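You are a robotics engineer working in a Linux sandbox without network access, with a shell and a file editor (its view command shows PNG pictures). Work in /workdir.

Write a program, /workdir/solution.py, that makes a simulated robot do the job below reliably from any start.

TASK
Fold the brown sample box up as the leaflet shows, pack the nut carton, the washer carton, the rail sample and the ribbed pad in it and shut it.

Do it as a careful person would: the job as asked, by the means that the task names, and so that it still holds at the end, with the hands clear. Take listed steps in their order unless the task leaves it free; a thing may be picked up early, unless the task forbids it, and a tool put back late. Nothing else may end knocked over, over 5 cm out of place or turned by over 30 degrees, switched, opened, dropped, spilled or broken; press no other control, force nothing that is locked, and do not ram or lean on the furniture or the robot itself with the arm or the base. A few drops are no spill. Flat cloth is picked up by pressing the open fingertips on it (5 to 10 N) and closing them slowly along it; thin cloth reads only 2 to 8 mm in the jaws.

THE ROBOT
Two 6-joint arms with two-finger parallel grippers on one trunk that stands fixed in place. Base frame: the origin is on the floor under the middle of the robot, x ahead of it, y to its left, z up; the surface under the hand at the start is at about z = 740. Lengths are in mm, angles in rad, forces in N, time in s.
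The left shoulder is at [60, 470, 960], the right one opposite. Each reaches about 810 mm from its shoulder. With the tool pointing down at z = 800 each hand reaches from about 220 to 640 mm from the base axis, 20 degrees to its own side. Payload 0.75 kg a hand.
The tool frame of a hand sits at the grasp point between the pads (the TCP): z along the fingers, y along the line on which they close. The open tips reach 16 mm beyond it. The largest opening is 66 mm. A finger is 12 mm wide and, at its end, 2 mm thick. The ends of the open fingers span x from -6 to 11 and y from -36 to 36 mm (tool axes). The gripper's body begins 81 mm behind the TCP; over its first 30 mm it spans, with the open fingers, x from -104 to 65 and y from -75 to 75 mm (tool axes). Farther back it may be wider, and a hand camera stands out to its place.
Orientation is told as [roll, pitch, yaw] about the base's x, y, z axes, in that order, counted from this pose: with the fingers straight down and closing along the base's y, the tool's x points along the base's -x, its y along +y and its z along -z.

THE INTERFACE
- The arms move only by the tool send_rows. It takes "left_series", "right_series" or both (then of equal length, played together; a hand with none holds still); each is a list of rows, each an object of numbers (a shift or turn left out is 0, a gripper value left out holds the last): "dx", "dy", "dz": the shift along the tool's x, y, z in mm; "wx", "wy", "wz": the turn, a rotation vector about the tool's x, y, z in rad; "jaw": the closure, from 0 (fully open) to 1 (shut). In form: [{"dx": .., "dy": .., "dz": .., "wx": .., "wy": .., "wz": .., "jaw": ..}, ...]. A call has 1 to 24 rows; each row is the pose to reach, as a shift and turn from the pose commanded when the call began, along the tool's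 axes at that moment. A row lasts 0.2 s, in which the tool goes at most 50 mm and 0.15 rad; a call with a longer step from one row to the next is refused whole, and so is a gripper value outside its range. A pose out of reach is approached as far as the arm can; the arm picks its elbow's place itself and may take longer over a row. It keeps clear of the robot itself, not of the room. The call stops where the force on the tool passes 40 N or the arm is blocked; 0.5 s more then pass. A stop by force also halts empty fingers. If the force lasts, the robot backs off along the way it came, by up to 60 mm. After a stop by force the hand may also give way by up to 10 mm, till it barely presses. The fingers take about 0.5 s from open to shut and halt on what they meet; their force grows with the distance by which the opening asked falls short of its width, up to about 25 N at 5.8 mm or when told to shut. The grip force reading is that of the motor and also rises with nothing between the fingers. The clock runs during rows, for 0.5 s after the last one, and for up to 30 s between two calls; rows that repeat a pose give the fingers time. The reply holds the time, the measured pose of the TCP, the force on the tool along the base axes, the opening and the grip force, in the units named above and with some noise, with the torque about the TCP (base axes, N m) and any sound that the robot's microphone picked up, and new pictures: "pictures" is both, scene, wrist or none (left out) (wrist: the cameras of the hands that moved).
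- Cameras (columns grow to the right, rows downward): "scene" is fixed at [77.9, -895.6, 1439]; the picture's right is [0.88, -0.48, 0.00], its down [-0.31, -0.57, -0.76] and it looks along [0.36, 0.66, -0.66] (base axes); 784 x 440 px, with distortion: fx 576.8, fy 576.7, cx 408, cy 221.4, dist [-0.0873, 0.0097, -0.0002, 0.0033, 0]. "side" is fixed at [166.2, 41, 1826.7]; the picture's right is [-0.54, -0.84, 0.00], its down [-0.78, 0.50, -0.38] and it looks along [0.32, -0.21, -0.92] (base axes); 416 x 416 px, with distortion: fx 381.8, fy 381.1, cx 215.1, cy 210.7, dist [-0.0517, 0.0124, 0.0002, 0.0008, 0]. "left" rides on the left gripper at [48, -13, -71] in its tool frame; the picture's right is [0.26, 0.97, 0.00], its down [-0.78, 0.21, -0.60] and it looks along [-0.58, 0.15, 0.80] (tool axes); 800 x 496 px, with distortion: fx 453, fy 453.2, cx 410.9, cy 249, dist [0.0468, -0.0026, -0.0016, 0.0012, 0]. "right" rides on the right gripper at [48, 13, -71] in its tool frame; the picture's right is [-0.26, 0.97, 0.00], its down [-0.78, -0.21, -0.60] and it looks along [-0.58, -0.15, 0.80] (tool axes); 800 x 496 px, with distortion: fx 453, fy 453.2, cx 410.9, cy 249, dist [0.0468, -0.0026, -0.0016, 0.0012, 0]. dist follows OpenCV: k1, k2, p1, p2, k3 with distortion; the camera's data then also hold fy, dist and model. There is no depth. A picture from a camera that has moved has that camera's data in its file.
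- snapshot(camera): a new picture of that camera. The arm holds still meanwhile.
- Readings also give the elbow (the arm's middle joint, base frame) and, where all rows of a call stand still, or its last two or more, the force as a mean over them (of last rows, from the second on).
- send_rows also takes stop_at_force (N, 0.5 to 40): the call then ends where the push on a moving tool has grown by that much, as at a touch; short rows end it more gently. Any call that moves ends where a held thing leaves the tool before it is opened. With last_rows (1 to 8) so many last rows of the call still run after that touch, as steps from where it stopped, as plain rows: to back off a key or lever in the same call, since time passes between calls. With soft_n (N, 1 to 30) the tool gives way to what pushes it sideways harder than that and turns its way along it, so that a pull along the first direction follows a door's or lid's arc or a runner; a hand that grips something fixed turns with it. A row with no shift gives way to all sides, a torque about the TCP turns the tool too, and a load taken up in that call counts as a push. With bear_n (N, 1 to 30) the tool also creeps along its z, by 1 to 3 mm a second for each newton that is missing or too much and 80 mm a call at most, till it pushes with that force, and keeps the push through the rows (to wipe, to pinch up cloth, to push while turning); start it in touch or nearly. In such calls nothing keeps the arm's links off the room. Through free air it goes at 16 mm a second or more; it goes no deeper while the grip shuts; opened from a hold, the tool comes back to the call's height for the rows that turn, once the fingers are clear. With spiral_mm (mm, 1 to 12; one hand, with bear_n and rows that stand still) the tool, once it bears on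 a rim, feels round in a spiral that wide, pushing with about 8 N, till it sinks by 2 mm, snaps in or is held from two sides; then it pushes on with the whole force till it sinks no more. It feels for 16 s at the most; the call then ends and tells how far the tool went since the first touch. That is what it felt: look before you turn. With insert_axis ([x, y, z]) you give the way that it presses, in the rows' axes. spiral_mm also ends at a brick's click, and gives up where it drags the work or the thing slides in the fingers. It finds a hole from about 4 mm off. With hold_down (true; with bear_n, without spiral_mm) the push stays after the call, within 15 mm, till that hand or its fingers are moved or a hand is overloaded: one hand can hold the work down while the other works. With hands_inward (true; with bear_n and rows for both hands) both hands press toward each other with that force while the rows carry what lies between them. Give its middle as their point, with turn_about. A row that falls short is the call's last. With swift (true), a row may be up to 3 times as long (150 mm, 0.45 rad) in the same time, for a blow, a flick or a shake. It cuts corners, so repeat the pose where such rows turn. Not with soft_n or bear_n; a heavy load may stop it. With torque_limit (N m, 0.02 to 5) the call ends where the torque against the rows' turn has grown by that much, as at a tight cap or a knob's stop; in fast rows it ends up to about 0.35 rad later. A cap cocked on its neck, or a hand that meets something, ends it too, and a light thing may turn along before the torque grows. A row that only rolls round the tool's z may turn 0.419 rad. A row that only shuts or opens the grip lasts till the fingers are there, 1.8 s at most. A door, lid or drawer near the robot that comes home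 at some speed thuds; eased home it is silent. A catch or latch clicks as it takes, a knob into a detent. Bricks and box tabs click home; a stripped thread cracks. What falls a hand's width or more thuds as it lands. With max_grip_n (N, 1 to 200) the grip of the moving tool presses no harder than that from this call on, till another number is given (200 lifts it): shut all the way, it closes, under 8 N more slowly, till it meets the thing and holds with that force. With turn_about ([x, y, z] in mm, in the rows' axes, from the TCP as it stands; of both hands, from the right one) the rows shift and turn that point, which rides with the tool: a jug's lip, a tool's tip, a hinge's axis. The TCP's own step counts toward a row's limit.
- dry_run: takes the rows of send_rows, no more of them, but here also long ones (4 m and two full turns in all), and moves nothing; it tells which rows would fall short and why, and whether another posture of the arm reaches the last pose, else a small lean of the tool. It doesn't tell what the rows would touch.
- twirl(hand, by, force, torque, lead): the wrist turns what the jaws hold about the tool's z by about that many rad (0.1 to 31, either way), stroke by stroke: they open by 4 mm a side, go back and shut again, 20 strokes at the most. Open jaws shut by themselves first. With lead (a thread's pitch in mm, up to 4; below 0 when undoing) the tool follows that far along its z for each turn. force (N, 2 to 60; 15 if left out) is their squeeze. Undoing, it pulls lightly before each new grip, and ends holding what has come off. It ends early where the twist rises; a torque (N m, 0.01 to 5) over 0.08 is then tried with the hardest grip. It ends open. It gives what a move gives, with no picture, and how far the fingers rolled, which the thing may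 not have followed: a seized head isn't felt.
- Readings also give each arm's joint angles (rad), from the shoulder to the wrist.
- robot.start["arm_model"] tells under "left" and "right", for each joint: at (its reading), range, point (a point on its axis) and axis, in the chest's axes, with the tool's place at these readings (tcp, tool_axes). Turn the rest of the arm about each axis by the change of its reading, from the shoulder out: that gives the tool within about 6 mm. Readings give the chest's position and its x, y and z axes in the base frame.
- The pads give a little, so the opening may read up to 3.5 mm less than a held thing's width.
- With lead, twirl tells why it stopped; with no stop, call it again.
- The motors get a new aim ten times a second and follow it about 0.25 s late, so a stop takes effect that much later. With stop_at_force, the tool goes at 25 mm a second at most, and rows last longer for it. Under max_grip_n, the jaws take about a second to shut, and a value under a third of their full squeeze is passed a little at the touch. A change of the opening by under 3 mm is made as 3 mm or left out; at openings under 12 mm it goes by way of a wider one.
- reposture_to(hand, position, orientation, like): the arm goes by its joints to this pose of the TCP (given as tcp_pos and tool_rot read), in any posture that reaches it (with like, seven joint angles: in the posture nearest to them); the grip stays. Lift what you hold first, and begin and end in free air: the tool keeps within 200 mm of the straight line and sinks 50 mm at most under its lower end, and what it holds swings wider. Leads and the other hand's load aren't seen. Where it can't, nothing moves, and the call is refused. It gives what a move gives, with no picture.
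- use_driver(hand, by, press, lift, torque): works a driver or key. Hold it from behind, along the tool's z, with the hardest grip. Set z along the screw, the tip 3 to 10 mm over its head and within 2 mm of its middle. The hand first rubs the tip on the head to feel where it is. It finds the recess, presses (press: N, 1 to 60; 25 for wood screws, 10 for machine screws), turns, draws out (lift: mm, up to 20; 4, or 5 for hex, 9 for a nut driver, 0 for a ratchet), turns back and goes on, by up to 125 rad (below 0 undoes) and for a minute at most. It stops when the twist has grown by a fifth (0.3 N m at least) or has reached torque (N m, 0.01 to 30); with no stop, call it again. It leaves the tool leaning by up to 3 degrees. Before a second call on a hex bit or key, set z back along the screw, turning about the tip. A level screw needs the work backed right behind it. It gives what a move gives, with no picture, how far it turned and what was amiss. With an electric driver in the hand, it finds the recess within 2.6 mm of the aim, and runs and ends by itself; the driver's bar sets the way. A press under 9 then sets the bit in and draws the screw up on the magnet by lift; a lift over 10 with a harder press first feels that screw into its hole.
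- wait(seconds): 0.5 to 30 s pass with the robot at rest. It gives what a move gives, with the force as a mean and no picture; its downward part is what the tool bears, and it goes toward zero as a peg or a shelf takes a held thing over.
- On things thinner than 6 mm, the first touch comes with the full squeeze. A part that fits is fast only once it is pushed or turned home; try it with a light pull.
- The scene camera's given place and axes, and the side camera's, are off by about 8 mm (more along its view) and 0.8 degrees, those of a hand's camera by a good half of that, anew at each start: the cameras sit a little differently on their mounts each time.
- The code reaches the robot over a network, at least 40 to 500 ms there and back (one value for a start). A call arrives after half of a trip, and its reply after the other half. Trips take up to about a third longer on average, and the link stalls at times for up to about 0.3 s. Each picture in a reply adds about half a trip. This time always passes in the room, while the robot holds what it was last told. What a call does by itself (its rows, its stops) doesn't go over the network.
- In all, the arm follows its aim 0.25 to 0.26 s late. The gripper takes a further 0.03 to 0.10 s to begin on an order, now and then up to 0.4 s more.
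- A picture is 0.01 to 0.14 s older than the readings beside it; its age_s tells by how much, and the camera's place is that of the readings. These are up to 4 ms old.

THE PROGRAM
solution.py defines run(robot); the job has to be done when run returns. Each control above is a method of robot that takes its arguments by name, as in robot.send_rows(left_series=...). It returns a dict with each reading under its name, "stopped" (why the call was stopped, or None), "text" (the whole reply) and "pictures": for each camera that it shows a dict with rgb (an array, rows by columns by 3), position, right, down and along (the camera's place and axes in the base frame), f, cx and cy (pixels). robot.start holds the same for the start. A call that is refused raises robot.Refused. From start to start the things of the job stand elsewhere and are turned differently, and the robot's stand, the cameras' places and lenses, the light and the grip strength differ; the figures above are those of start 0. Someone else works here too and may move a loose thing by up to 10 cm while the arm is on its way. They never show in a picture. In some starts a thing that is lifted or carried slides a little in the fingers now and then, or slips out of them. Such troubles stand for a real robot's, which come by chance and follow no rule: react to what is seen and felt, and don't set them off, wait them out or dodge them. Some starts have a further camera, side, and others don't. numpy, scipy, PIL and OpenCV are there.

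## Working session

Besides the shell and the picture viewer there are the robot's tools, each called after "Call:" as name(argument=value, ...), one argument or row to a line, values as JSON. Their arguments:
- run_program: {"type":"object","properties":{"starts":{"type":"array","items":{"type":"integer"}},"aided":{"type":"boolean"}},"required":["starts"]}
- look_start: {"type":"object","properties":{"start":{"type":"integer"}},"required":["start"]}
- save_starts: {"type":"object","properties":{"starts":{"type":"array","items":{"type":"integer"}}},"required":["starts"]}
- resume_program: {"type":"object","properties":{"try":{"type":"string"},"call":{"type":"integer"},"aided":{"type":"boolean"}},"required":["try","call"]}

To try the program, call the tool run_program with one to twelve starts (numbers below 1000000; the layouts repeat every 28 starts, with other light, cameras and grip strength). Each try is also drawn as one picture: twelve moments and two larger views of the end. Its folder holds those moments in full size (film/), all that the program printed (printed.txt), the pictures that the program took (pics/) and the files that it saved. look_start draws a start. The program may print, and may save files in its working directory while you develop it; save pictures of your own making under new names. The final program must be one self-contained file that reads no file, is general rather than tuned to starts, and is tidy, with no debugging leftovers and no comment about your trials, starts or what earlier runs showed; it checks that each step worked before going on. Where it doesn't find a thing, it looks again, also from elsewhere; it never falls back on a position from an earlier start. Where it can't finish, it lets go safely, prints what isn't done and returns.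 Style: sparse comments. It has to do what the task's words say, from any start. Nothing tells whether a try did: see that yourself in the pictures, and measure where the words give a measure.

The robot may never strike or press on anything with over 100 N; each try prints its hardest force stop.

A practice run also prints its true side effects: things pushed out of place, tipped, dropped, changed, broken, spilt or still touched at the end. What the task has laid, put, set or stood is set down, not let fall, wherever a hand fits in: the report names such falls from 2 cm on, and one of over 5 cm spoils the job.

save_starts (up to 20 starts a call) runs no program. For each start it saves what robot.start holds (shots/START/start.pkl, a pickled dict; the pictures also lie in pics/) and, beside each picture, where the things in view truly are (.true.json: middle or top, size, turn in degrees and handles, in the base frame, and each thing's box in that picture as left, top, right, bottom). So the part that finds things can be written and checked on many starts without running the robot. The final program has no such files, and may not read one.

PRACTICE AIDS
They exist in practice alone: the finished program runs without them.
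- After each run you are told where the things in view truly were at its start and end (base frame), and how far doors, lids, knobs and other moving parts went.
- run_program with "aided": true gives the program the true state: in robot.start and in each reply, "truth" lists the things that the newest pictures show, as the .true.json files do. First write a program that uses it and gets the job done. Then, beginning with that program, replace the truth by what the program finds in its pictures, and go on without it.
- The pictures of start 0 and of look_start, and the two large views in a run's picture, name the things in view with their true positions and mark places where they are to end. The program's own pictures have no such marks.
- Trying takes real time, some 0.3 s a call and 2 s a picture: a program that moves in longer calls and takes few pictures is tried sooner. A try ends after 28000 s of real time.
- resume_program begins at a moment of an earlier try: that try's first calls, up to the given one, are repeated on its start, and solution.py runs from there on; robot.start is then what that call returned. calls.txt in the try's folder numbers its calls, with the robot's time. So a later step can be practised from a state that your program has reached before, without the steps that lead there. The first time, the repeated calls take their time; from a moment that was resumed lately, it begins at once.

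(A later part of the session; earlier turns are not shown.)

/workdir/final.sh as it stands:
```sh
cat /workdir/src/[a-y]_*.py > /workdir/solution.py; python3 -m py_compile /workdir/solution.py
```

```bash
cd /workdir; sh final.sh; wc -l solution.py; awk 'length>120' solution.py; grep -n "truth\|open(\|pickle" solution.py; cat src/c_see.py src/d_box.py src/e_items.py
```

```text
1728 solution.py
# ---------------------------------------------------------------- seeing

MAP_CELL = 4.0
MAP_X, MAP_Y = np.meshgrid(np.arange(100, 900, MAP_CELL), np.arange(-700, 700, MAP_CELL), indexing='ij')


def sample(image, pixels):
    pixels = pixels.astype(np.float32)
    return cv2.remap(image.astype(np.float32), pixels[..., 0], pixels[..., 1], cv2.INTER_LINEAR)


def cells(points):
    """Map indices of points on the table."""
    index = np.rint((points[..., :2] - [MAP_X[0, 0], MAP_Y[0, 0]]) / MAP_CELL).astype(int)
    return index[..., 0].clip(0, MAP_X.shape[0] - 1), index[..., 1].clip(0, MAP_X.shape[1] - 1)


def fill_hull(mask, pixels):
    cv2.fillConvexPoly(mask, cv2.convexHull(np.rint(pixels * 8).astype(np.int32)), 1, shift=3)


class View:
    """A hand camera's picture, with its colours told relative to the table's green."""

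    def __init__(self, hand, picture):
        self.hand, self.opening, self.lens = hand, hand.opening, picture
        axes = Rotation.from_matrix(camera_axes(picture) @ hand.mount[1].T).as_matrix()
        self.q = hand.inverse(np.asarray(picture['position']) - axes @ hand.mount[0], axes)
        self.rgb = cv2.GaussianBlur(np.asarray(picture['rgb'], np.float32), (0, 0), 0.9)
        self.size = self.rgb.shape[:2]
        red, green, blue = np.log(self.rgb + 4).transpose(2, 0, 1)
        tone = np.stack([red - green, blue - green, green], -1)
        clear = FINGERS.silhouette(self, self.fingers(hand.mount_error)) == 0
        greenish = tone[clear & (tone[..., 0] < -0.13) & (tone[..., 1] < -0.08) & (green > 3.6)]
        if len(greenish) > 8000 or hand.green is None:
            hand.green = np.median(greenish, 0) if len(greenish) else np.array([-0.23, -0.24, 4.7])
        self.red, self.blue, self.light = (tone - hand.green).transpose(2, 0, 1)
        self.clear = clear
        lit = clear & (self.light > -1.0)
        metal = (self.red + self.blue > 0.23) & (self.light > 0.15)
        self.table = lit & (self.red < 0.14) & (abs(self.blue) < 0.17) & ~metal
        washed_out = (abs(self.red + self.blue - 0.2) < 0.12) & (self.red < 0.16)
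        self.sheen = clear & washed_out & (abs(self.light - 0.27) < 0.18)
        self.card = lit & (abs(self.red - 0.42) < 0.22) & (abs(self.blue + 0.12) < 0.24)

    def fingers(self, mount_error):
        place, axes = self.hand.mount[0] + mount_error[:3], turn(mount_error[3:]) @ self.hand.mount[1]
        return np.array([axes.T] * 2), (np.outer([0.5, -0.5], self.opening * V) - place) @ axes

    def camera(self):
        return self.hand.camera(self.q, self.hand.offsets, self.hand.mount_error)

    def project(self, points):
        """Pixels of points given in the camera's axes."""
        k1, k2, p1, p2, _ = self.lens['dist']
        x, y = (np.clip(points[..., k] / np.maximum(points[..., 2], 1), -6, 6) for k in (0, 1))
        r2 = np.minimum(x * x + y * y, 1.5)
        gain = 1 + k1 * r2 + k2 * r2 * r2
        x, y = x * gain + 2 * p1 * x * y + p2 * (r2 + 2 * x * x), y * gain + p1 * (r2 + 2 * y * y) + 2 * p2 * x * y
        return np.stack([self.lens['cx'] + self.lens['f'] * x, self.lens['cy'] + self.lens['fy'] * y], -1)

    def on_table(self, pixel, height):
        """Where the ray through a pixel comes down to that height; None if it is too far for how low the camera is."""
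        place, axes = self.camera()
        ray = axes @ [(pixel[0] - self.lens['cx']) / self.lens['f'], (pixel[1] - self.lens['cy']) / self.lens['fy'], 1]
        drop = place[2] - TABLE_Z - height
        return place - ray * drop / ray[2] if unit(ray)[2] < -np.clip(drop / 250, 0.2, 0.45) else None

    def top_down(self, image, height=0.0):
        place, axes = self.camera()
        points = (np.stack([MAP_X, MAP_Y, np.full_like(MAP_X, TABLE_Z + height)], -1) - place) @ axes
        return sample(image, self.project(points))


class Shape:
    """Convex parts, given by their corners and sampled along their edges."""

    def __init__(self, parts):
        rows = []
        for part, corners in enumerate(parts):
            hull = ConvexHull(corners)
            for (face, k), other in np.ndenumerate(hull.neighbors):
                first, second = hull.equations[[face, other], :3]
                if face < other and first @ second < 0.9999:
                    a, b = hull.points[np.delete(hull.simplices[face], k)]
                    rows += [[part, 0 < t < 1, *(a + t * (b - a)), *unit(b - a), *first, *second]
                             for t in np.linspace(0, 1, int(norm(b - a) / 4) + 2)]
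        rows = np.array(rows)
        self.part, self.inner = rows[:, 0].astype(int), rows[:, 1] > 0
        self.vectors = rows[:, 2:].reshape(-1, 4, 3)

    def placed(self, poses, chosen=slice(None)):
        """Points, edge directions and the two face normals, for poses (axes, origins) of the parts."""
        axes, origins = poses[0][self.part[chosen]], poses[1][self.part[chosen]]
        points, along, first, second = np.einsum('nij,nkj->kni', axes, self.vectors[chosen])
        return points + origins, along, first, second

    def silhouette(self, view, poses, chosen=True):
        points = self.placed(poses)[0]
        pixels, mask = view.project(points), np.zeros(view.size, np.uint8)
        for part in np.unique(self.part[(points[:, 2] > 10) & chosen]):
            fill_hull(mask, pixels[(self.part == part) & (points[:, 2] > 10)])
        return mask


def prism(outline, height):
    return [(u, v, z) for u, v in outline for z in (0, height)]


FINGER = np.array([(-1.63, -0.09, 15.85), (6.82, 0.08, 16.24), (8.4, 2.24, 15), (-1.6, 2.2, 15),
                   (-25.1, 6.2, -51), (21.3, 28.8, -48.2), (21, 7, -48), (-25, 28, -51)])
FINGERS = Shape([FINGER, FINGER * [1, -1, 1]])


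def in_camera(camera, frame, poses):
    place, axes = camera
    return axes.T @ frame.axes @ poses[0], (frame.point(poses[1]) - place) @ axes


def match_edges(view, shape, poses, inside, outside, span, usable):
    """For the samples on the shape's silhouette, the nearest step from inside to outside."""
    points, along, first, second = shape.placed(poses)
    pixels = view.project(points)
    normals = unit(view.project(points + along) - pixels)[:, ::-1] * [1, -1]
    normals *= np.sign(((view.project(points + first + second) - pixels) * normals).sum(1))[:, None]
    rim = ((points * first).sum(1) * (points * second).sum(1) < 0) & (points[:, 2] > 30) & shape.inner & usable
    rim &= (pixels > 0).all(1) & (pixels < view.size[::-1]).all(1)
    rim &= sample(shape.silhouette(view, poses), pixels[:, None] + normals[:, None] * [[3], [7]]).max(1) < 0.1
    chosen = np.flatnonzero(rim)
    if not len(chosen):
        return chosen, pixels[chosen], normals[chosen], 0
    offsets = np.arange(-span - 3, span + 3.1, 0.5)
    lines = pixels[chosen, None] + normals[chosen, None] * offsets[:, None]
    rgb, within, without = (sample(image, lines) for image in (view.rgb, inside, outside))
    strength = norm(rgb[:, 8:-4] - rgb[:, 4:-8], axis=2) * (within[:, :-12] > 0.5) * (without[:, 12:] > 0.5)
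    strength /= 1 + (offsets[6:-6] / span) ** 2
    best, found = strength.argmax(1), strength.max(1) > 5
    seen = ((within + without)[:, [0, -1]] > 0.5).all(1)
    return chosen[found], lines[found, best[found] + 6], normals[chosen[found]], int((seen | found).sum())


Fit = namedtuple('Fit', 'x covariance inliers share')


def fit_edges(view, shape, place, sigma, inside, outside, spans, usable=True):
    """Adjust the parameters of place(x), a priori zero +- sigma, till the shape's edges match the picture."""
    sigma = np.array(sigma, float)
    x = np.zeros(len(sigma))
    for span in spans:
        chosen, pixels, normals, seen = match_edges(view, shape, place(x), inside, outside, span, usable)
        scale = max(span / 4, 1.0)

        def misfit(y):
            return ((view.project(shape.placed(place(y), chosen)[0]) - pixels) * normals).sum(1)

        slopes = np.array([(misfit(x + d) - misfit(x - d)) / (2 * d.sum()) for d in np.diag(sigma / 100)])
        for _ in range(5):
            errors = misfit(x)
            weighted = slopes * 0.2 / (scale ** 2 + errors ** 2)
            covariance = np.linalg.inv(weighted @ slopes.T + np.diag(sigma ** -2))
            x = x - covariance @ (weighted @ errors + x / sigma ** 2)
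    inliers = int((abs(misfit(x)) < 2).sum())
    return Fit(x, covariance, inliers, inliers / max(seen, 1))


# ---------------------------------------------------------------- the box

def rectangle(u0, u1, v0, v1):
    return [(u0, v0), (u1, v0), (u1, v1), (u0, v1)]


def mirrored(outline, s):
    return [(s * u, v) for u, v in outline]


CARD = 3.0
HINGE_Z = 1.4
WALL = 48.0
LID = 143.1
FLAP = 39.3

# Each panel: the one it hangs on, a point of its hinge, the way it points when flat, its outline.
# The floor and the back wall share a hinge on the table, and either may be the one that is raised.
Panel = namedtuple('Panel', 'parent hinge out outline')
PANELS = {
    'floor': Panel(None, 76.6 * V, -V, rectangle(-96.3, 96.3, -76.6, 76.6)),
    'front wall': Panel('floor', -76.6 * V, -V, rectangle(-97.8, 97.8, -124.6, -76.6)),
    'wall top': Panel('front wall', -124.6 * V, -V, rectangle(-93.5, 93.5, -131.5, -124.6)),
    'inner wall': Panel('wall top', -131.5 * V, -V, [(-93.4, -131.5), (93.4, -131.5), (91.5, -176.1), (-91.5, -176.1)]),
    'back wall': Panel(None, 76.6 * V, V, rectangle(-96, 96, 76.6, 124.5)),
    'lid': Panel('back wall', 124.5 * V, V, rectangle(-92, 92, 124.5, 267.6)),
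    'flap': Panel('lid', 267.6 * V, V, [(-86.9, 267.6), (86.9, 267.6), (75.2, 306.9), (-75.2, 306.9)]),
}
for _s in (1, -1):
    PANELS['tab', _s] = Panel('inner wall', -176.1 * V, -V, rectangle(37.3 * _s, 69.5 * _s, -179.1, -176.1))
    PANELS['side', _s] = Panel('floor', 96.3 * _s * U, _s * U, rectangle(96.3 * _s, 144.9 * _s, -73.3, 73.3))
    PANELS['front ear', _s] = Panel(('side', _s), -73.3 * V, -V, mirrored(
        [(99.5, -73.3), (143, -73.3), (143, -111.8), (133, -131.8), (99.5, -131.8)], _s))
    PANELS['back ear', _s] = Panel(('side', _s), 73.3 * V, V, mirrored(
        [(99.4, 73.3), (142.4, 73.3), (142.4, 108.7), (132.4, 128.6), (99.4, 128.6)], _s))
    PANELS['wing', _s] = Panel('lid', 92 * _s * U, _s * U, mirrored(
        [(92, 130.5), (104.6, 135), (117.4, 148.2), (131.6, 174.1), (131.6, 245.2), (92, 260.6)], _s))
BOX = Shape([prism(panel.outline, CARD) for panel in PANELS.values()])


def panel_poses(angles):
    poses = {}
    for name, panel in PANELS.items():
        axes, origin = poses.get(panel.parent, (np.eye(3), np.zeros(3)))
        if angles.get(name):
            hinge, fold = panel.hinge + HINGE_Z * Z, turn(np.radians(angles[name]) * np.cross(panel.out, Z))
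            axes, origin = axes @ fold, origin + axes @ (hinge - fold @ hinge)
        poses[name] = axes, origin
    return tuple(np.array(column) for column in zip(*poses.values()))


FLAT = panel_poses({})


def footprint(frame, outlines):
    mask = np.zeros(MAP_X.shape, np.uint8)
    for outline in outlines:
        points = frame.point(np.pad(outline, ((0, 0), (0, 1))))
        fill_hull(mask, (points[:, 1::-1] - [MAP_Y[0, 0], MAP_X[0, 0]]) / MAP_CELL)
    return mask


def blank_print(frame):
    return footprint(frame, [panel.outline for panel in PANELS.values()])


def find_blank(views):
    """Coarse pose of the flat blank, from anywhere on the table."""
    votes = [view.top_down(view.card.astype(float) - view.table) for view in views]
    evidence = sum(votes) / (sum(map(abs, votes)) + 0.5)
    middle, half, best = np.array(MAP_X.shape) // 2, 90, (0, None)
    for yaw in np.radians(np.arange(0, 360, 3)):
        inside = blank_print(Frame(MAP_X[tuple(middle)], MAP_Y[tuple(middle)], yaw))
        pattern = 2.0 * inside - cv2.dilate(inside, np.ones((17, 17)))
        pattern = pattern[middle[0] - half:middle[0] + half + 1, middle[1] - half:middle[1] + half + 1]
        score = cv2.filter2D(evidence, -1, pattern, borderType=cv2.BORDER_CONSTANT) / abs(pattern).sum()
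        cell = np.unravel_index(score.argmax(), score.shape)
        if score[cell] > best[0]:
            best = score[cell], (MAP_X[cell], MAP_Y[cell], yaw)
    if best[0] < 0.25:
        raise Trouble('the flat box is not to be seen')
    x, y, yaw = best[1]
    return Frame(x, y, wrap(yaw, np.pi), 1 if np.cos(yaw) > 0 else -1)


def carried_by(names):
    """Which samples of the box's edges lie on these panels or on those that hang on them."""
    carried = set(names)
    for name, panel in PANELS.items():
        if panel.parent in carried:
            carried.add(name)
    return np.array([name in carried for name in PANELS])[BOX.part]


def refit_box(view, frame, angles, spans, ignored=()):
    """The pose of the box and the angles of its bent hinges, from values close by; None if it isn't there."""
    (place, axes), bent = view.camera(), [name for name in angles if angles[name]]

    def state(x):
        return frame.moved(x[:3]), {**angles, **{name: angles[name] + d for name, d in zip(bent, x[9:])}}

    def placed(x):
        moved, changed = state(x)
        return in_camera((place + x[3:6], turn(x[6:9]) @ axes), moved, panel_poses(changed))

    sigma = [10, 10, 0.04] + [0.6] * 3 + [0.002] * 3 + [3] * len(bent)
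    fit = fit_edges(view, BOX, placed, sigma, view.card, view.table, spans, ~carried_by(ignored))
    return state(fit.x) if fit.inliers >= 25 and fit.share >= 0.6 else None


def agreement(view, frame, angles, ignored=()):
    """How well the box's silhouette covers the card and spares the table."""
    inside = BOX.silhouette(view, in_camera(view.camera(), frame, panel_poses(angles)), ~carried_by(ignored)) > 0
    return np.count_nonzero(inside & view.card) - np.count_nonzero(inside & view.table)


def hidden_by_box(view, frame, angles, point):
    """The pixels in which panels of the box stand between the camera and things near that point."""
    place, axes = view.camera()
    turns, origins = poses = in_camera((place, axes), frame, panel_poses(angles))
    camera_side, point_side = (((p - origins) * turns[:, :, 2]).sum(1) for p in (0, (point - place) @ axes))
    return cv2.dilate(BOX.silhouette(view, poses, (camera_side * point_side < 0)[BOX.part]), np.ones((9, 9))) > 0


def read_wall(view, frame, angles, wall, rest):
    """Little of a raised wall's own outline shows, so its angle is sought with that of the panel it carries."""
    pairs = product(np.arange(0, 91, 2.0), np.arange(0, 93, 9.2))
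    return max(pairs, key=lambda pair: agreement(view, frame, {**angles, wall: pair[0], rest: pair[1]}))[0]


def read_hinge(view, frame, angles, name, ignored):
    """A hinge's angle, by the silhouette and by the contrast along the panel's edges."""
    if name == 'back wall' or name == 'front wall' and angles[name] > 20 and ignored:
        return read_wall(view, frame, angles, name, ignored[0])
    contrast = np.hypot(*np.gradient(view.light)) * cv2.erode(view.clear.astype(np.uint8), np.ones((9, 9)))
    own = BOX.part == list(PANELS).index(name)

    def score(angle):
        guess = {**angles, name: angle}
        points = BOX.placed(in_camera(view.camera(), frame, panel_poses(guess)), own)[0]
        edges = np.minimum(sample(contrast, view.project(points)[None]), 0.06).mean()
        return agreement(view, frame, guess, ignored) + 30000 * edges

    lowest = -50 if angles.get(PANELS[name].parent, 0) > 45 and name != 'wall top' else 0
    return max(np.arange(lowest, 93 if name == 'front wall' else 112, 2.0), key=score)


def locate_box(view, frame, angles, unsure):
    """The pose of the box and its hinge angles; those named unsure may be anything."""
    spans = 24, 12, 6, 4
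    for _ in range(2):
        start, guess = unsure and refit_box(view, frame, angles, spans, unsure) or (frame, angles)
        for k, name in enumerate(unsure):
            guess = {**guess, name: read_hinge(view, start, guess, name, unsure[k + 1:])}
        state = refit_box(view, start, guess, spans)
        if state:
            return state
        pose = climb(lambda p: agreement(view, Frame(*p, frame.flip), guess), frame.pose, [30, 30, 0.15])
        frame = Frame(*pose, frame.flip)
    return None


class Calibration:
    """Joint offsets and camera mounts of both arms, from pictures of the flat blank."""

    SIGMA = np.array([0.04] * 6 + [3.5] * 3 + [0.007] * 3)
    NOISE = np.diag(np.array([0.5] * 3 + [0.002] * 3) ** 2)

    def __init__(self, hands):
        self.hands, self.frames, self.sightings, self.mounts = hands, [], [], []

    def add_fingers(self, view):
        dark = (view.light < -0.8) | (view.light < -0.3) & (view.blue > 0.1)
        ground = (view.light > -0.8) & (abs(view.blue + 0.05) < 0.2)
        fit = fit_edges(view, FINGERS, view.fingers, self.SIGMA[6:], dark, ground, (35, 20, 10, 5, 3))
        if fit.inliers >= 22 and fit.share >= 0.85:
            self.mounts.append((view.hand, fit.x, np.linalg.inv(np.linalg.cholesky(fit.covariance + 4 * self.NOISE))))

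    def add_blank(self, view, spans):
        """Find the camera relative to the blank, which lies at about the newest of self.frames."""
        frame, (place, axes) = self.frames[-1], view.camera()

        def camera(x):
            return place + x[:3], turn(x[3:]) @ axes

        fit = fit_edges(view, BOX, lambda x: in_camera(camera(x), frame, FLAT),
                        [20] * 3 + [0.06] * 3, view.card, view.table, spans)
        if fit.inliers < 50 or fit.share < 0.7:
            return False
        whiten = np.linalg.inv(np.linalg.cholesky(fit.covariance + self.NOISE))
        self.sightings.append((view.hand, view.q, len(self.frames) - 1, frame, camera(fit.x), whiten))
        return True

    def solve(self):
        def split(x):
            errors = dict(zip(self.hands, x[:24].reshape(2, 12)))
            return errors, [frame.moved(d) for frame, d in zip(self.frames, x[24:].reshape(-1, 3))]

        def residuals(x):
            errors, frames = split(x)
            terms = [whiten @ (errors[hand][6:] - seen) for hand, seen, whiten in self.mounts]
            for hand, q, k, then, (seen_place, seen_axes), whiten in self.sightings:
                place, axes = hand.camera(q, errors[hand][:6], errors[hand][6:])
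                swing = then.axes @ frames[k].axes.T @ axes @ seen_axes.T
                terms.append(whiten @ np.r_[then.point(frames[k].local(place)) - seen_place, turn_vector(swing)])
            return np.concatenate([x / sigma] + [term / (1 + term @ term / 40) ** 0.35 for term in terms])

        sigma = np.r_[self.SIGMA, self.SIGMA, [100, 100, 0.5] * len(self.frames)]
        start = np.concatenate([np.r_[hand.offsets, hand.mount_error] for hand in self.hands])
        x = least_squares(residuals, np.pad(start, (0, len(sigma) - 24)), x_scale=sigma, max_nfev=15).x
        errors, self.frames = split(x)
        for hand in self.hands:
            hand.offsets, hand.mount_error = errors[hand][:6], errors[hand][6:]
            hand.aim = hand.tip()
        return self.frames[-1]


# ---------------------------------------------------------------- the samples

def purple(view):
    return (view.blue > 0.42) & (view.red > 0.15) & (view.light > -1.2)


def yellow(view):
    overexposed = (view.rgb[..., 1] > 222) & (view.blue < 0.05) & (abs(view.red - 0.22) < 0.09)
    return (view.blue + 0.8 * abs(view.red - 0.35) < -0.3) & (view.light > -0.8) | overexposed


def pale(view):
    return (abs(view.red - 0.2) < 0.2) & (abs(view.blue - 0.24) < 0.17) & (view.light > -0.15) & ~view.table


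def black(view):
    return (view.light < -0.9) | (view.light < -0.3) & (view.red > 0.1) & (abs(view.blue - 0.3) < 0.17)


Item = namedtuple('Item', 'name size colour label')
ITEMS = (Item('nut carton', (62, 42, 19), purple, True), Item('washer carton', (62, 42, 19), yellow, True),
         Item('rail sample', (80, 20, 20), pale, False), Item('ribbed pad', (45, 45, 18), black, False))
Sighting = namedtuple('Sighting', 'frame size score')


def outline(size, margin=0):
    return rectangle(-size[0] / 2 - margin, size[0] / 2 + margin, -size[1] / 2 - margin, size[1] / 2 + margin)


def fit_block(view, coloured, visible, size, centre):
    """Lay a block of that size over the pixels that have its colours, and then on its edges."""
    place, axes = view.camera()
    corners, rim = np.array(prism(outline(size), size[2])), np.array(prism(outline(size, 5), size[2]))
    distance = max((centre - place) @ axes[:, 2], 60)
    radius = int(norm(size) * view.lens['f'] / distance) + 10
    corner = view.project((centre - place) @ axes).astype(int) - radius
    bare = (view.table | view.sheen | view.card) & visible & ~coloured
    crop = np.c_[np.eye(2), -corner], (2 * radius, 2 * radius)
    own, clear, ground, cartons = (cv2.warpAffine(image.astype(np.float32), *crop)
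                                   for image in (coloured & visible, visible, bare, purple(view) | yellow(view)))
    gap = int(4 * view.lens['f'] / distance) * 2 + 1
    own = cv2.morphologyEx(own, cv2.MORPH_CLOSE, cv2.getStructuringElement(cv2.MORPH_ELLIPSE, (gap, gap)))
    ground *= 1 - own
    evidence = own - np.maximum(ground, cartons * (1 - own))

    def drawn(pose, points):
        mask = np.zeros(own.shape, np.float32)
        fill_hull(mask, view.project((Frame(*pose).point(points) - place) @ axes) - corner)
        return mask

    def score(pose):
        return np.vdot(0.3 * drawn(pose, corners[1::2]) + drawn(pose, corners), evidence)

    def placed(change):
        return in_camera((place, axes), Frame(*pose + change), (np.eye(3)[None], np.zeros((1, 3))))

    pose = climb(score, max(([*centre[:2], yaw] for yaw in np.arange(12) * np.pi / 12), key=score), [10, 10, 0.25])
    spans = [max(mm * view.lens['f'] / distance, 3) for mm in (9, 5, 2.5, 1.2)]
    pose = pose + fit_edges(view, Shape([corners]), placed, [8, 8, 0.15], visible & ~bare, bare, spans).x
    top, ring = drawn(pose, corners[1::2]), drawn(pose, rim) - drawn(pose, corners)
    shown = np.vdot(top + ring, clear) / max((top + ring).sum(), 1)
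    filled = np.vdot(top, own) / max(np.vdot(top, clear), 1)
    apart = np.vdot(ring, ground) / max(np.vdot(ring, clear), 1)
    return Sighting(Frame(*pose), size, filled + apart + shown if min(shown + 0.05, filled, apart) > 0.6 else 0)


def blobs(view, mask):
    """Where the patches of a mask lie on the table, and their areas there."""
    mask = cv2.morphologyEx(mask.astype(np.uint8), cv2.MORPH_OPEN, np.ones((2, 2)))
    _, _, stats, pixels = cv2.connectedComponentsWithStats(cv2.morphologyEx(mask, cv2.MORPH_CLOSE, np.ones((7, 7))))
    for area, pixel in zip(stats[1:, cv2.CC_STAT_AREA], pixels[1:]):
        centre = view.on_table(pixel, 14)
        if centre is not None and 170 < centre[0] < 840 and abs(centre[1]) < 660:
            yield centre, area * (norm(centre - view.camera()[0]) / view.lens['f']) ** 2


def sight_item(view, item, size, hidden, near=None, radius=0):
    """The best match for the item in a picture, within the radius of a place if one is given."""
    colour, sightings = item.colour(view), []
    # Dull metal and the sheen on the table look alike, so both readings are tried.
    for usable in (view.clear & ~view.sheen, view.clear)[:1 + (item.colour is pale)]:
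        own = (colour | pale(view) & item.label) & usable
        for centre, area in blobs(view, colour & usable):
            if 0.12 < area / np.prod(item.size[:2]) < 4 and (near is None or norm((centre - near)[:2]) < radius):
                sightings.append(fit_block(view, own, view.clear & ~hidden(centre), size, centre))
    return max((sighting for sighting in sightings if sighting.score), key=lambda s: s.score, default=None)


Grasp = namedtuple('Grasp', 'tip axes strain')
GRIP_DEPTH = 12.0
GRIP_WIDTH = 10.0
# In the tool's axes from the tip: where to hover for two looks, and balls of 35 mm round the gripper's body.
HOVER, CLOSE_BY = np.array([(30, 0, -110), (26, 0, -52)])
BODY = np.array([(45, 0, -100), (-5, 50, -105), (-5, -50, -105), (-85, 0, -128), (0, 0, -170), (0, 0, -230)])
PLATFORM = (-500, -900, -500), (180, 900, 93)
RAISED_LID = (-100, 70, 0), (100, 238, 160)


def clearance(tip, axes, frame, block):
    """How far the body of a hand that comes down to the tip stays from a block."""
    points = frame.local(tip + np.vstack([BODY, BODY + HOVER]) @ axes.T)
    return norm(points - points.clip(*block), axis=1).min() - 35


def lid_in_way(box, tip, axes):
    return max(12 - clearance(tip, axes, box, RAISED_LID), 0)


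def walls_in_way(box, width, tip, axes):
    """How badly the opened fingers would meet the walls, with their tips or at the rim's height."""
    corners = [(a * x, b * (width / 2 + y), z)
               for x, y, z in ((11, 14, 0), (13, 20, -40)) for a in (-1, 1) for b in (-1, 1)]
    return 10 * max((abs(box.local(tip + corners @ axes.T)[:, :2]) - (93, 68)).max(), 0)


def choose_grasp(hand, sighting, lean, room, in_way):
    """Across the thing's width with the given lean if possible, else the least strained way to reach it."""
    length, width, _ = sighting.size
    tip, grasps = sighting.frame.point(grip_point(sighting)), []
    for quarter in range(0, 4, 1 if length == width else 2):
        for skew in (0, 12, -12, 24, -24):
            for leaning in (lean, 0, 20, 30, 38):
                wanted = sighting.frame.axes @ turn(np.radians(90 * quarter + skew) * Z) @ tool(0, -leaning)
                if norm(hand.arm(tip, wanted)) > REACH + 40:
                    continue
                axes = hand.lean_in(tip, wanted)
                q, extra = hand.joints(tip, axes), np.degrees(norm(turn_vector(axes.T @ wanted)))
                if q[4] < 0.3 or abs(q[5]) > 2.75 or abs(q[3]) > 2.0 or abs(axes[2, 0]) > 0.66:
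                    continue
                space = room[cells(tip + np.outer([-40, -32, 32, 40], axes[:, 1]))].min()
                strain = abs(skew) + 2 * extra + 0.5 * abs(leaning - lean)
                strain += 2 * max(5 - clearance(tip, axes, TABLE, PLATFORM), 0)
                strain += in_way(tip, axes) if in_way else 0
                grasps.append((strain + 2 * max(8 - space, 0) + abs(q[5]) + abs(q[3]), Grasp(tip, axes, strain)))
    if not grasps:
        raise Trouble(f'the {hand.name} hand cannot reach it')
    return min(grasps, key=lambda pair: pair[0])[1]


def grip_point(sighting):
    return (min(sighting.size) - GRIP_DEPTH) * Z


def distance_to(mask):
    """For each cell of the map, how far it is from the mask."""
    return cv2.distanceTransform((mask == 0).astype(np.uint8), cv2.DIST_L2, 5).clip(max=250) * MAP_CELL


def edge_points(size):
    return np.array([(a * size[0] / 2, b * size[1] / 2, 0) for a in (-1, -0.5, 0, 0.5, 1) for b in (-1, 0, 1)])
```

Call:
run_program(
  starts=[248,249,250,251,252,253,254,255,256,257,271,272],
)

```text
start 248: the program ran to its end; ended at 951 s after 412 calls; force stops 0; side effects: none; picture: runs/082_start248/film.png
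truly, at the start (base frame, mm): brown sample box middle [402.0, -45.0, 741.0], turned -8.0 degrees; nut carton middle [432.0, 356.0, 749.0], turned 172.0 degrees; brown sample box inside top [402.0, -43.0, 743.0], turned -8.0 degrees; washer carton middle [293.0, 285.0, 749.0], turned -59.0 degrees; rail sample middle [441.0, -330.0, 750.0], turned -111.0 degrees; ribbed pad middle [659.0, -318.0, 749.0], turned 154.0 degrees; brown sample box left lid wing middle [319.0, 168.0, 741.0], turned to 0.0 degrees (shut 90.0, open 0.0); brown sample box left back ear middle [296.0, 71.0, 741.0], turned to 0.0 degrees (shut 90.0, open 0.0); brown sample box lid middle [428.0, 150.0, 741.0], turned to 0.0 degrees (shut 90.0, open 0.0); brown sample box front wall middle [388.0, -144.0, 741.0], turned to -0.0 degrees (shut 90.0, open 0.0); brown sample box left front ear middle [268.0, -130.0, 741.0], turned to -0.0 degrees (shut 90.0, open 0.0); brown sample box back wall middle [415.0, 55.0, 741.0], turned to -0.0 degrees (shut 90.0, open 0.0); brown sample box wall top middle [384.0, -172.0, 741.0], turned to -0.0 degrees (shut 90.0, open 0.0); brown sample box inner wall middle [381.0, -198.0, 741.0], turned to 0.0 degrees (shut 90.0, open 0.0); brown sample box left side middle [282.0, -28.0, 741.0], turned to 0.0 degrees (shut 90.0, open 0.0); brown sample box lid flap middle [440.0, 240.0, 741.0], turned to 0.0 degrees (shut 90.0, open 0.0)
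truly, at the end (base frame, mm): brown sample box middle [410.0, -48.0, 741.0], turned -8.0 degrees; nut carton middle [459.0, -38.0, 752.0], turned 84.0 degrees; brown sample box inside top [411.0, -46.0, 743.0], turned -8.0 degrees; washer carton middle [369.0, -9.0, 752.0], turned -98.0 degrees; ribbed pad middle [359.0, -76.0, 752.0], turned 171.0 degrees; brown sample box wall top middle [400.0, -121.0, 790.0], turned to 80.8 degrees (shut 90.0, open 0.0); brown sample box front wall middle [400.0, -124.0, 766.0], turned to 89.5 degrees (shut 90.0, open 0.0); brown sample box inner wall middle [401.0, -117.0, 767.0], turned to 98.3 degrees (shut 90.0, open 0.0); brown sample box lid flap middle [401.0, -113.0, 765.0], turned to 86.1 degrees (shut 90.0, open 0.0); brown sample box left front ear middle [333.0, -111.0, 766.0], turned to 89.6 degrees (shut 90.0, open 0.0); brown sample box back wall middle [421.0, 29.0, 766.0], turned to 88.2 degrees (shut 90.0, open 0.0); brown sample box lid middle [411.0, -42.0, 787.0], turned to 93.8 degrees (shut 90.0, open 0.0); brown sample box left back ear middle [352.0, 35.0, 766.0], turned to 89.5 degrees (shut 90.0, open 0.0); brown sample box right back ear middle [490.0, 14.0, 766.0], turned to 91.1 degrees (shut 90.0, open 0.0); brown sample box left lid wing middle [321.0, -31.0, 769.0], turned to 94.7 degrees (shut 90.0, open 0.0); brown sample box left side middle [315.0, -34.0, 766.0], turned to 89.5 degrees (shut 90.0, open 0.0)
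truly, parts that move: brown sample box left lid wing turns from 90 (shut) to 0 (open) degrees: 0 at the start, 0 to 159.6 on the way, 94.7 at the end; brown sample box left back ear turns from 90 (shut) to 0 (open) degrees: 0 at the start, -25 to 148.7 on the way, 89.5 at the end; brown sample box lid turns from 90 (shut) to 0 (open) degrees: 0 at the start, -0.7 to 93.8 on the way, 93.8 at the end; brown sample box front wall turns from 90 (shut) to 0 (open) degrees: -0 at the start, -0 to 91 on the way, 89.5 at the end; brown sample box left front ear turns from 90 (shut) to 0 (open) degrees: -0 at the start, -25.1 to 151.3 on the way, 89.6 at the end; brown sample box back wall turns from 90 (shut) to 0 (open) degrees: -0 at the start, -0.1 to 90.5 on the way, 88.2 at the end; brown sample box wall top turns from 90 (shut) to 0 (open) degrees: -0 at the start, -0 to 98.4 on the way, 80.8 at the end; brown sample box inner wall turns from 90 (shut) to 0 (open) degrees: 0 at the start, 0 to 108.9 on the way, 98.3 at the end
The box is folded, packed and shut.

start 249: the program ran to its end; ended at 1067 s after 445 calls; force stops 0; side effects: none; picture: runs/082_start249/film.png
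truly, at the start (base frame, mm): brown sample box middle [452.0, 12.0, 741.0], turned -16.0 degrees; nut carton middle [569.0, 337.0, 749.0], turned -22.0 degrees; brown sample box inside top [453.0, 14.0, 743.0], turned -16.0 degrees; washer carton middle [329.0, 338.0, 749.0], turned -29.0 degrees; rail sample middle [564.0, -270.0, 750.0], turned 149.0 degrees; ribbed pad middle [464.0, -322.0, 749.0], turned 116.0 degrees; brown sample box left lid wing middle [401.0, 234.0, 741.0], turned to 0.0 degrees (shut 90.0, open 0.0); brown sample box left back ear middle [364.0, 141.0, 741.0], turned to 0.0 degrees (shut 90.0, open 0.0); brown sample box lid middle [506.0, 201.0, 741.0], turned to 0.0 degrees (shut 90.0, open 0.0); brown sample box back wall middle [480.0, 109.0, 741.0], turned to -0.0 degrees (shut 90.0, open 0.0); brown sample box lid flap middle [531.0, 288.0, 741.0], turned to 0.0 degrees (shut 90.0, open 0.0); brown sample box left side middle [336.0, 45.0, 741.0], turned to 0.0 degrees (shut 90.0, open 0.0); brown sample box left front ear middle [308.0, -54.0, 741.0], turned to -0.0 degrees (shut 90.0, open 0.0); brown sample box right lid wing middle [613.0, 173.0, 741.0], turned to 0.0 degrees (shut 90.0, open 0.0); brown sample box inner wall middle [410.0, -137.0, 741.0], turned to 0.0 degrees (shut 90.0, open 0.0); brown sample box wall top middle [417.0, -111.0, 741.0], turned to -0.0 degrees (shut 90.0, open 0.0)
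truly, at the end (base frame, mm): brown sample box middle [409.0, -49.0, 741.0], turned -8.0 degrees; brown sample box inside top [409.0, -48.0, 743.0], turned -8.0 degrees; washer carton middle [367.0, -14.0, 752.0], turned -98.0 degrees; rail sample middle [411.0, -31.0, 753.0], turned -98.0 degrees; ribbed pad middle [361.0, -78.0, 752.0], turned 172.0 degrees; brown sample box wall top middle [398.0, -122.0, 790.0], turned to 80.6 degrees (shut 90.0, open 0.0); brown sample box front wall middle [398.0, -125.0, 766.0], turned to 89.5 degrees (shut 90.0, open 0.0); brown sample box inner wall middle [399.0, -118.0, 767.0], turned to 98.4 degrees (shut 90.0, open 0.0); brown sample box lid flap middle [399.0, -114.0, 765.0], turned to 86.3 degrees (shut 90.0, open 0.0); brown sample box left front ear middle [331.0, -112.0, 766.0], turned to 89.6 degrees (shut 90.0, open 0.0); brown sample box right front ear middle [465.0, -131.0, 766.0], turned to 89.6 degrees (shut 90.0, open 0.0); brown sample box back wall middle [420.0, 27.0, 766.0], turned to 88.4 degrees (shut 90.0, open 0.0); brown sample box lid middle [410.0, -43.0, 787.0], turned to 93.6 degrees (shut 90.0, open 0.0); brown sample box left back ear middle [350.0, 33.0, 766.0], turned to 89.5 degrees (shut 90.0, open 0.0); brown sample box right back ear middle [488.0, 13.0, 766.0], turned to 91.7 degrees (shut 90.0, open 0.0); brown sample box left lid wing middle [320.0, -33.0, 769.0], turned to 96.2 degrees (shut 90.0, open 0.0)
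truly, parts that move: brown sample box left lid wing turns from 90 (shut) to 0 (open) degrees: 0 at the start, 0 to 162 on the way, 96.2 at the end; brown sample box left back ear turns from 90 (shut) to 0 (open) degrees: 0 at the start, -27.4 to 148.2 on the way, 89.5 at the end; brown sample box lid turns from 90 (shut) to 0 (open) degrees: 0 at the start, -0.6 to 93.6 on the way, 93.6 at the end; brown sample box back wall turns from 90 (shut) to 0 (open) degrees: -0 at the start, -0.1 to 90.6 on the way, 88.4 at the end; brown sample box lid flap turns from 90 (shut) to 0 (open) degrees: 0 at the start, 0 to 118 on the way, 86.3 at the end; brown sample box left side turns from 90 (shut) to 0 (open) degrees: 0 at the start, 0 to 146 on the way, 89.5 at the end; brown sample box left front ear turns from 90 (shut) to 0 (open) degrees: -0 at the start, -27.5 to 151.2 on the way, 89.6 at the end; brown sample box right lid wing turns from 90 (shut) to 0 (open) degrees: 0 at the start, 0 to 158 on the way, 93.4 at the end
The box is folded, packed and shut.

start 250: the program ran to its end; ended at 904 s after 409 calls; force stops 0; side effects: none; picture: runs/082_start250/film.png
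truly, at the start (base frame, mm): brown sample box middle [415.0, -32.0, 741.0], turned 31.0 degrees; nut carton middle [579.0, 363.0, 749.0], turned -64.0 degrees; brown sample box inside top [414.0, -31.0, 743.0], turned 31.0 degrees; washer carton middle [410.0, 302.0, 749.0], turned -70.0 degrees; rail sample middle [505.0, -316.0, 750.0], turned 157.0 degrees; ribbed pad middle [516.0, -414.0, 749.0], turned 125.0 degrees; brown sample box left front ear middle [366.0, -182.0, 741.0], turned to -0.0 degrees (shut 90.0, open 0.0); brown sample box lid middle [312.0, 135.0, 741.0], turned to -0.0 degrees (shut 90.0, open 0.0); brown sample box back wall middle [362.0, 54.0, 741.0], turned to -0.0 degrees (shut 90.0, open 0.0); brown sample box left side middle [312.0, -95.0, 741.0], turned to 0.0 degrees (shut 90.0, open 0.0); brown sample box wall top middle [482.0, -141.0, 741.0], turned to -0.0 degrees (shut 90.0, open 0.0); brown sample box front wall middle [468.0, -118.0, 741.0], turned to -0.0 degrees (shut 90.0, open 0.0); brown sample box right lid wing middle [405.0, 195.0, 741.0], turned to 0.0 degrees (shut 90.0, open 0.0); brown sample box inner wall middle [496.0, -164.0, 741.0], turned to -0.0 degrees (shut 90.0, open 0.0); brown sample box left lid wing middle [217.0, 80.0, 741.0], turned to 0.0 degrees (shut 90.0, open 0.0); brown sample box right back ear middle [465.0, 116.0, 741.0], turned to 0.0 degrees (shut 90.0, open 0.0)
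truly, at the end (base frame, mm): brown sample box middle [403.0, -49.0, 741.0], turned -9.0 degrees; nut carton middle [449.0, -39.0, 752.0], turned -97.0 degrees; brown sample box inside top [404.0, -47.0, 743.0], turned -9.0 degrees; washer carton middle [362.0, -12.0, 752.0], turned -99.0 degrees; rail sample middle [405.0, -28.0, 753.0], turned -99.0 degrees; ribbed pad middle [353.0, -79.0, 752.0], turned 171.0 degrees; brown sample box wall top middle [392.0, -121.0, 790.0], turned to 81.7 degrees (shut 90.0, open 0.0); brown sample box front wall middle [391.0, -125.0, 766.0], turned to 89.5 degrees (shut 90.0, open 0.0); brown sample box inner wall middle [392.0, -118.0, 767.0], turned to 98.0 degrees (shut 90.0, open 0.0); brown sample box lid flap middle [393.0, -113.0, 765.0], turned to 84.5 degrees (shut 90.0, open 0.0); brown sample box left front ear middle [325.0, -111.0, 766.0], turned to 89.6 degrees (shut 90.0, open 0.0); brown sample box right front ear middle [458.0, -132.0, 766.0], turned to 89.6 degrees (shut 90.0, open 0.0); brown sample box lid middle [404.0, -42.0, 787.0], turned to 94.6 degrees (shut 90.0, open 0.0); brown sample box back wall middle [416.0, 28.0, 766.0], turned to 87.5 degrees (shut 90.0, open 0.0); brown sample box left back ear middle [346.0, 35.0, 766.0], turned to 89.4 degrees (shut 90.0, open 0.0); brown sample box left lid wing middle [314.0, -30.0, 768.0], turned to 93.3 degrees (shut 90.0, open 0.0)
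truly, parts that move: brown sample box left front ear turns from 90 (shut) to 0 (open) degrees: -0 at the start, -25.2 to 153.5 on the way, 89.6 at the end; brown sample box lid turns from 90 (shut) to 0 (open) degrees: -0 at the start, -0.1 to 94.6 on the way, 94.6 at the end; brown sample box back wall turns from 90 (shut) to 0 (open) degrees: -0 at the start, -0.1 to 90.5 on the way, 87.5 at the end; brown sample box left side turns from 90 (shut) to 0 (open) degrees: 0 at the start, 0 to 145.1 on the way, 89.5 at the end; brown sample box wall top turns from 90 (shut) to 0 (open) degrees: -0 at the start, -0.1 to 99 on the way, 81.7 at the end; brown sample box front wall turns from 90 (shut) to 0 (open) degrees: -0 at the start, -0.1 to 90.9 on the way, 89.5 at the end; brown sample box right lid wing turns from 90 (shut) to 0 (open) degrees: 0 at the start, 0 to 159 on the way, 93.4 at the end; brown sample box inner wall turns from 90 (shut) to 0 (open) degrees: -0 at the start, -0 to 109.2 on the way, 98 at the end
The box is folded, packed and shut.

start 251: the program ran to its end; ended at 946 s after 414 calls; force stops 0; side effects: none; picture: runs/082_start251/film.png
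truly, at the start (base frame, mm): brown sample box middle [404.0, -105.0, 741.0], turned -26.0 degrees; nut carton middle [320.0, 334.0, 749.0], turned -102.0 degrees; brown sample box inside top [404.0, -104.0, 743.0], turned -26.0 degrees; washer carton middle [530.0, 357.0, 749.0], turned 155.0 degrees; rail sample middle [360.0, -376.0, 750.0], turned -162.0 degrees; ribbed pad middle [613.0, -315.0, 749.0], turned -175.0 degrees; brown sample box left back ear middle [339.0, 38.0, 741.0], turned to 0.0 degrees (shut 90.0, open 0.0); brown sample box left front ear middle [250.0, -144.0, 741.0], turned to -0.0 degrees (shut 90.0, open 0.0); brown sample box left lid wing middle [392.0, 122.0, 741.0], turned to 0.0 degrees (shut 90.0, open 0.0); brown sample box left side middle [295.0, -52.0, 741.0], turned to 0.0 degrees (shut 90.0, open 0.0); brown sample box front wall middle [359.0, -196.0, 741.0], turned to -0.0 degrees (shut 90.0, open 0.0); brown sample box wall top middle [347.0, -220.0, 741.0], turned to -0.0 degrees (shut 90.0, open 0.0); brown sample box inner wall middle [336.0, -244.0, 741.0], turned to 0.0 degrees (shut 90.0, open 0.0); brown sample box back wall middle [448.0, -15.0, 741.0], turned to -0.0 degrees (shut 90.0, open 0.0); brown sample box lid middle [490.0, 71.0, 741.0], turned to 0.0 degrees (shut 90.0, open 0.0); brown sample box lid flap middle [530.0, 153.0, 741.0], turned to 0.0 degrees (shut 90.0, open 0.0)
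truly, at the end (base frame, mm): brown sample box middle [412.0, -49.0, 741.0], turned -7.0 degrees; nut carton middle [461.0, -39.0, 752.0], turned -94.0 degrees; brown sample box inside top [412.0, -48.0, 743.0], turned -7.0 degrees; washer carton middle [375.0, -10.0, 752.0], turned 82.0 degrees; rail sample middle [419.0, -34.0, 753.0], turned -97.0 degrees; ribbed pad middle [365.0, -81.0, 752.0], turned -97.0 degrees; brown sample box wall top middle [403.0, -122.0, 790.0], turned to 80.8 degrees (shut 90.0, open 0.0); brown sample box front wall middle [402.0, -126.0, 766.0], turned to 89.5 degrees (shut 90.0, open 0.0); brown sample box inner wall middle [403.0, -119.0, 767.0], turned to 98.3 degrees (shut 90.0, open 0.0); brown sample box lid flap middle [404.0, -114.0, 765.0], turned to 85.0 degrees (shut 90.0, open 0.0); brown sample box left front ear middle [336.0, -114.0, 766.0], turned to 89.6 degrees (shut 90.0, open 0.0); brown sample box right front ear middle [470.0, -131.0, 766.0], turned to 89.6 degrees (shut 90.0, open 0.0); brown sample box back wall middle [422.0, 28.0, 766.0], turned to 87.5 degrees (shut 90.0, open 0.0); brown sample box lid middle [413.0, -42.0, 787.0], turned to 94.5 degrees (shut 90.0, open 0.0); brown sample box left back ear middle [352.0, 32.0, 766.0], turned to 89.4 degrees (shut 90.0, open 0.0); brown sample box right back ear middle [491.0, 15.0, 766.0], turned to 89.5 degrees (shut 90.0, open 0.0)
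truly, parts that move: brown sample box left back ear turns from 90 (shut) to 0 (open) degrees: 0 at the start, -24.5 to 146.9 on the way, 89.4 at the end; brown sample box left front ear turns from 90 (shut) to 0 (open) degrees: -0 at the start, -24.6 to 150.3 on the way, 89.6 at the end; brown sample box left lid wing turns from 90 (shut) to 0 (open) degrees: 0 at the start, 0 to 158.2 on the way, 93.7 at the end; brown sample box left side turns from 90 (shut) to 0 (open) degrees: 0 at the start, 0 to 144.9 on the way, 89.5 at the end; brown sample box front wall turns from 90 (shut) to 0 (open) degrees: -0 at the start, -0 to 91 on the way, 89.5 at the end; brown sample box wall top turns from 90 (shut) to 0 (open) degrees: -0 at the start, -0.1 to 98.1 on the way, 80.8 at the end; brown sample box inner wall turns from 90 (shut) to 0 (open) degrees: 0 at the start, 0 to 109.3 on the way, 98.3 at the end; brown sample box back wall turns from 90 (shut) to 0 (open) degrees: -0 at the start, -0.1 to 90.5 on the way, 87.5 at the end
pack the washer carton: stopped in row 4 (left hand): the held thing left the tool; the commanded pose is now the measured one
The box is folded, packed and shut.

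start 252: the program ran to its end; ended at 957 s after 431 calls; force stops 0; side effects: none; picture: runs/082_start252/film.png
truly, at the start (base frame, mm): brown sample box middle [525.0, -217.0, 741.0], turned 9.0 degrees; nut carton middle [461.0, 194.0, 749.0], turned -152.0 degrees; brown sample box inside top [525.0, -215.0, 743.0], turned 9.0 degrees; washer carton middle [630.0, 160.0, 749.0], turned -177.0 degrees; rail sample middle [594.0, -459.0, 750.0], turned -110.0 degrees; ribbed pad middle [308.0, -489.0, 749.0], turned 8.0 degrees; brown sample box left lid wing middle [386.0, -36.0, 741.0], turned to 0.0 degrees (shut 90.0, open 0.0); brown sample box left back ear middle [391.0, -135.0, 741.0], turned to 0.0 degrees (shut 90.0, open 0.0); brown sample box lid middle [496.0, -23.0, 741.0], turned to 0.0 degrees (shut 90.0, open 0.0); brown sample box lid flap middle [482.0, 68.0, 741.0], turned to 0.0 degrees (shut 90.0, open 0.0); brown sample box back wall middle [510.0, -117.0, 741.0], turned to -0.0 degrees (shut 90.0, open 0.0); brown sample box left front ear middle [421.0, -336.0, 741.0], turned to -0.0 degrees (shut 90.0, open 0.0); brown sample box inner wall middle [548.0, -370.0, 741.0], turned to 0.0 degrees (shut 90.0, open 0.0); brown sample box wall top middle [544.0, -343.0, 741.0], turned to -0.0 degrees (shut 90.0, open 0.0); brown sample box left side middle [406.0, -235.0, 741.0], turned to 0.0 degrees (shut 90.0, open 0.0); brown sample box front wall middle [540.0, -316.0, 741.0], turned to -0.0 degrees (shut 90.0, open 0.0)
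truly, at the end (base frame, mm): brown sample box middle [414.0, -41.0, 741.0], turned -9.0 degrees; nut carton middle [462.0, -32.0, 752.0], turned 84.0 degrees; brown sample box inside top [414.0, -39.0, 743.0], turned -9.0 degrees; washer carton middle [375.0, -3.0, 752.0], turned 80.0 degrees; rail sample middle [419.0, -22.0, 753.0], turned -98.0 degrees; ribbed pad middle [367.0, -71.0, 752.0], turned 172.0 degrees; brown sample box wall top middle [403.0, -113.0, 790.0], turned to 82.8 degrees (shut 90.0, open 0.0); brown sample box front wall middle [403.0, -117.0, 766.0], turned to 89.5 degrees (shut 90.0, open 0.0); brown sample box inner wall middle [404.0, -110.0, 767.0], turned to 97.6 degrees (shut 90.0, open 0.0); brown sample box lid flap middle [404.0, -106.0, 764.0], turned to 83.6 degrees (shut 90.0, open 0.0); brown sample box left front ear middle [336.0, -103.0, 766.0], turned to 89.6 degrees (shut 90.0, open 0.0); brown sample box right front ear middle [470.0, -123.0, 766.0], turned to 89.6 degrees (shut 90.0, open 0.0); brown sample box back wall middle [426.0, 36.0, 766.0], turned to 87.6 degrees (shut 90.0, open 0.0); brown sample box lid middle [415.0, -34.0, 787.0], turned to 94.5 degrees (shut 90.0, open 0.0); locking pin middle [418.0, 405.0, 755.0], turned -90.0 degrees; post cap middle [520.0, 395.0, 750.0], turned -90.0 degrees
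truly, parts that move: brown sample box left lid wing turns from 90 (shut) to 0 (open) degrees: 0 at the start, 0 to 155.1 on the way, 91.7 at the end; brown sample box left back ear turns from 90 (shut) to 0 (open) degrees: 0 at the start, -27.5 to 147.4 on the way, 89.4 at the end; brown sample box lid turns from 90 (shut) to 0 (open) degrees: 0 at the start, -0.1 to 94.5 on the way, 94.5 at the end; brown sample box lid flap turns from 90 (shut) to 0 (open) degrees: 0 at the start, 0 to 114.5 on the way, 83.6 at the end; brown sample box back wall turns from 90 (shut) to 0 (open) degrees: -0 at the start, -0.1 to 90.5 on the way, 87.6 at the end; brown sample box left front ear turns from 90 (shut) to 0 (open) degrees: -0 at the start, -27.5 to 150.8 on the way, 89.6 at the end; brown sample box inner wall turns from 90 (shut) to 0 (open) degrees: 0 at the start, -0.1 to 109.6 on the way, 97.6 at the end; brown sample box wall top turns from 90 (shut) to 0 (open) degrees: -0 at the start, -0.2 to 99 on the way, 82.8 at the end
The box is folded, packed and shut.

start 253: the program ran to its end; ended at 1182 s after 445 calls; force stops 0; side effects: none; picture: runs/082_start253/film.png
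truly, at the start (base frame, mm): brown sample box middle [460.0, -121.0, 741.0], turned 16.0 degrees; nut carton middle [544.0, 323.0, 749.0], turned 15.0 degrees; brown sample box inside top [459.0, -120.0, 743.0], turned 16.0 degrees; washer carton middle [658.0, 238.0, 749.0], turned 27.0 degrees; rail sample middle [714.0, -398.0, 750.0], turned 98.0 degrees; ribbed pad middle [451.0, -405.0, 749.0], turned 95.0 degrees; brown sample box left front ear middle [373.0, -254.0, 741.0], turned to -0.0 degrees (shut 90.0, open 0.0); brown sample box left side middle [344.0, -155.0, 741.0], turned to 0.0 degrees (shut 90.0, open 0.0); brown sample box lid flap middle [379.0, 154.0, 741.0], turned to 0.0 degrees (shut 90.0, open 0.0); brown sample box lid middle [405.0, 67.0, 741.0], turned to 0.0 degrees (shut 90.0, open 0.0); brown sample box left lid wing middle [298.0, 39.0, 741.0], turned to 0.0 degrees (shut 90.0, open 0.0); brown sample box front wall middle [488.0, -218.0, 741.0], turned to -0.0 degrees (shut 90.0, open 0.0); brown sample box wall top middle [496.0, -244.0, 741.0], turned to -0.0 degrees (shut 90.0, open 0.0); brown sample box inner wall middle [504.0, -270.0, 741.0], turned to 0.0 degrees (shut 90.0, open 0.0); brown sample box left back ear middle [316.0, -59.0, 741.0], turned to 0.0 degrees (shut 90.0, open 0.0); brown sample box back wall middle [431.0, -25.0, 741.0], turned to -0.0 degrees (shut 90.0, open 0.0)
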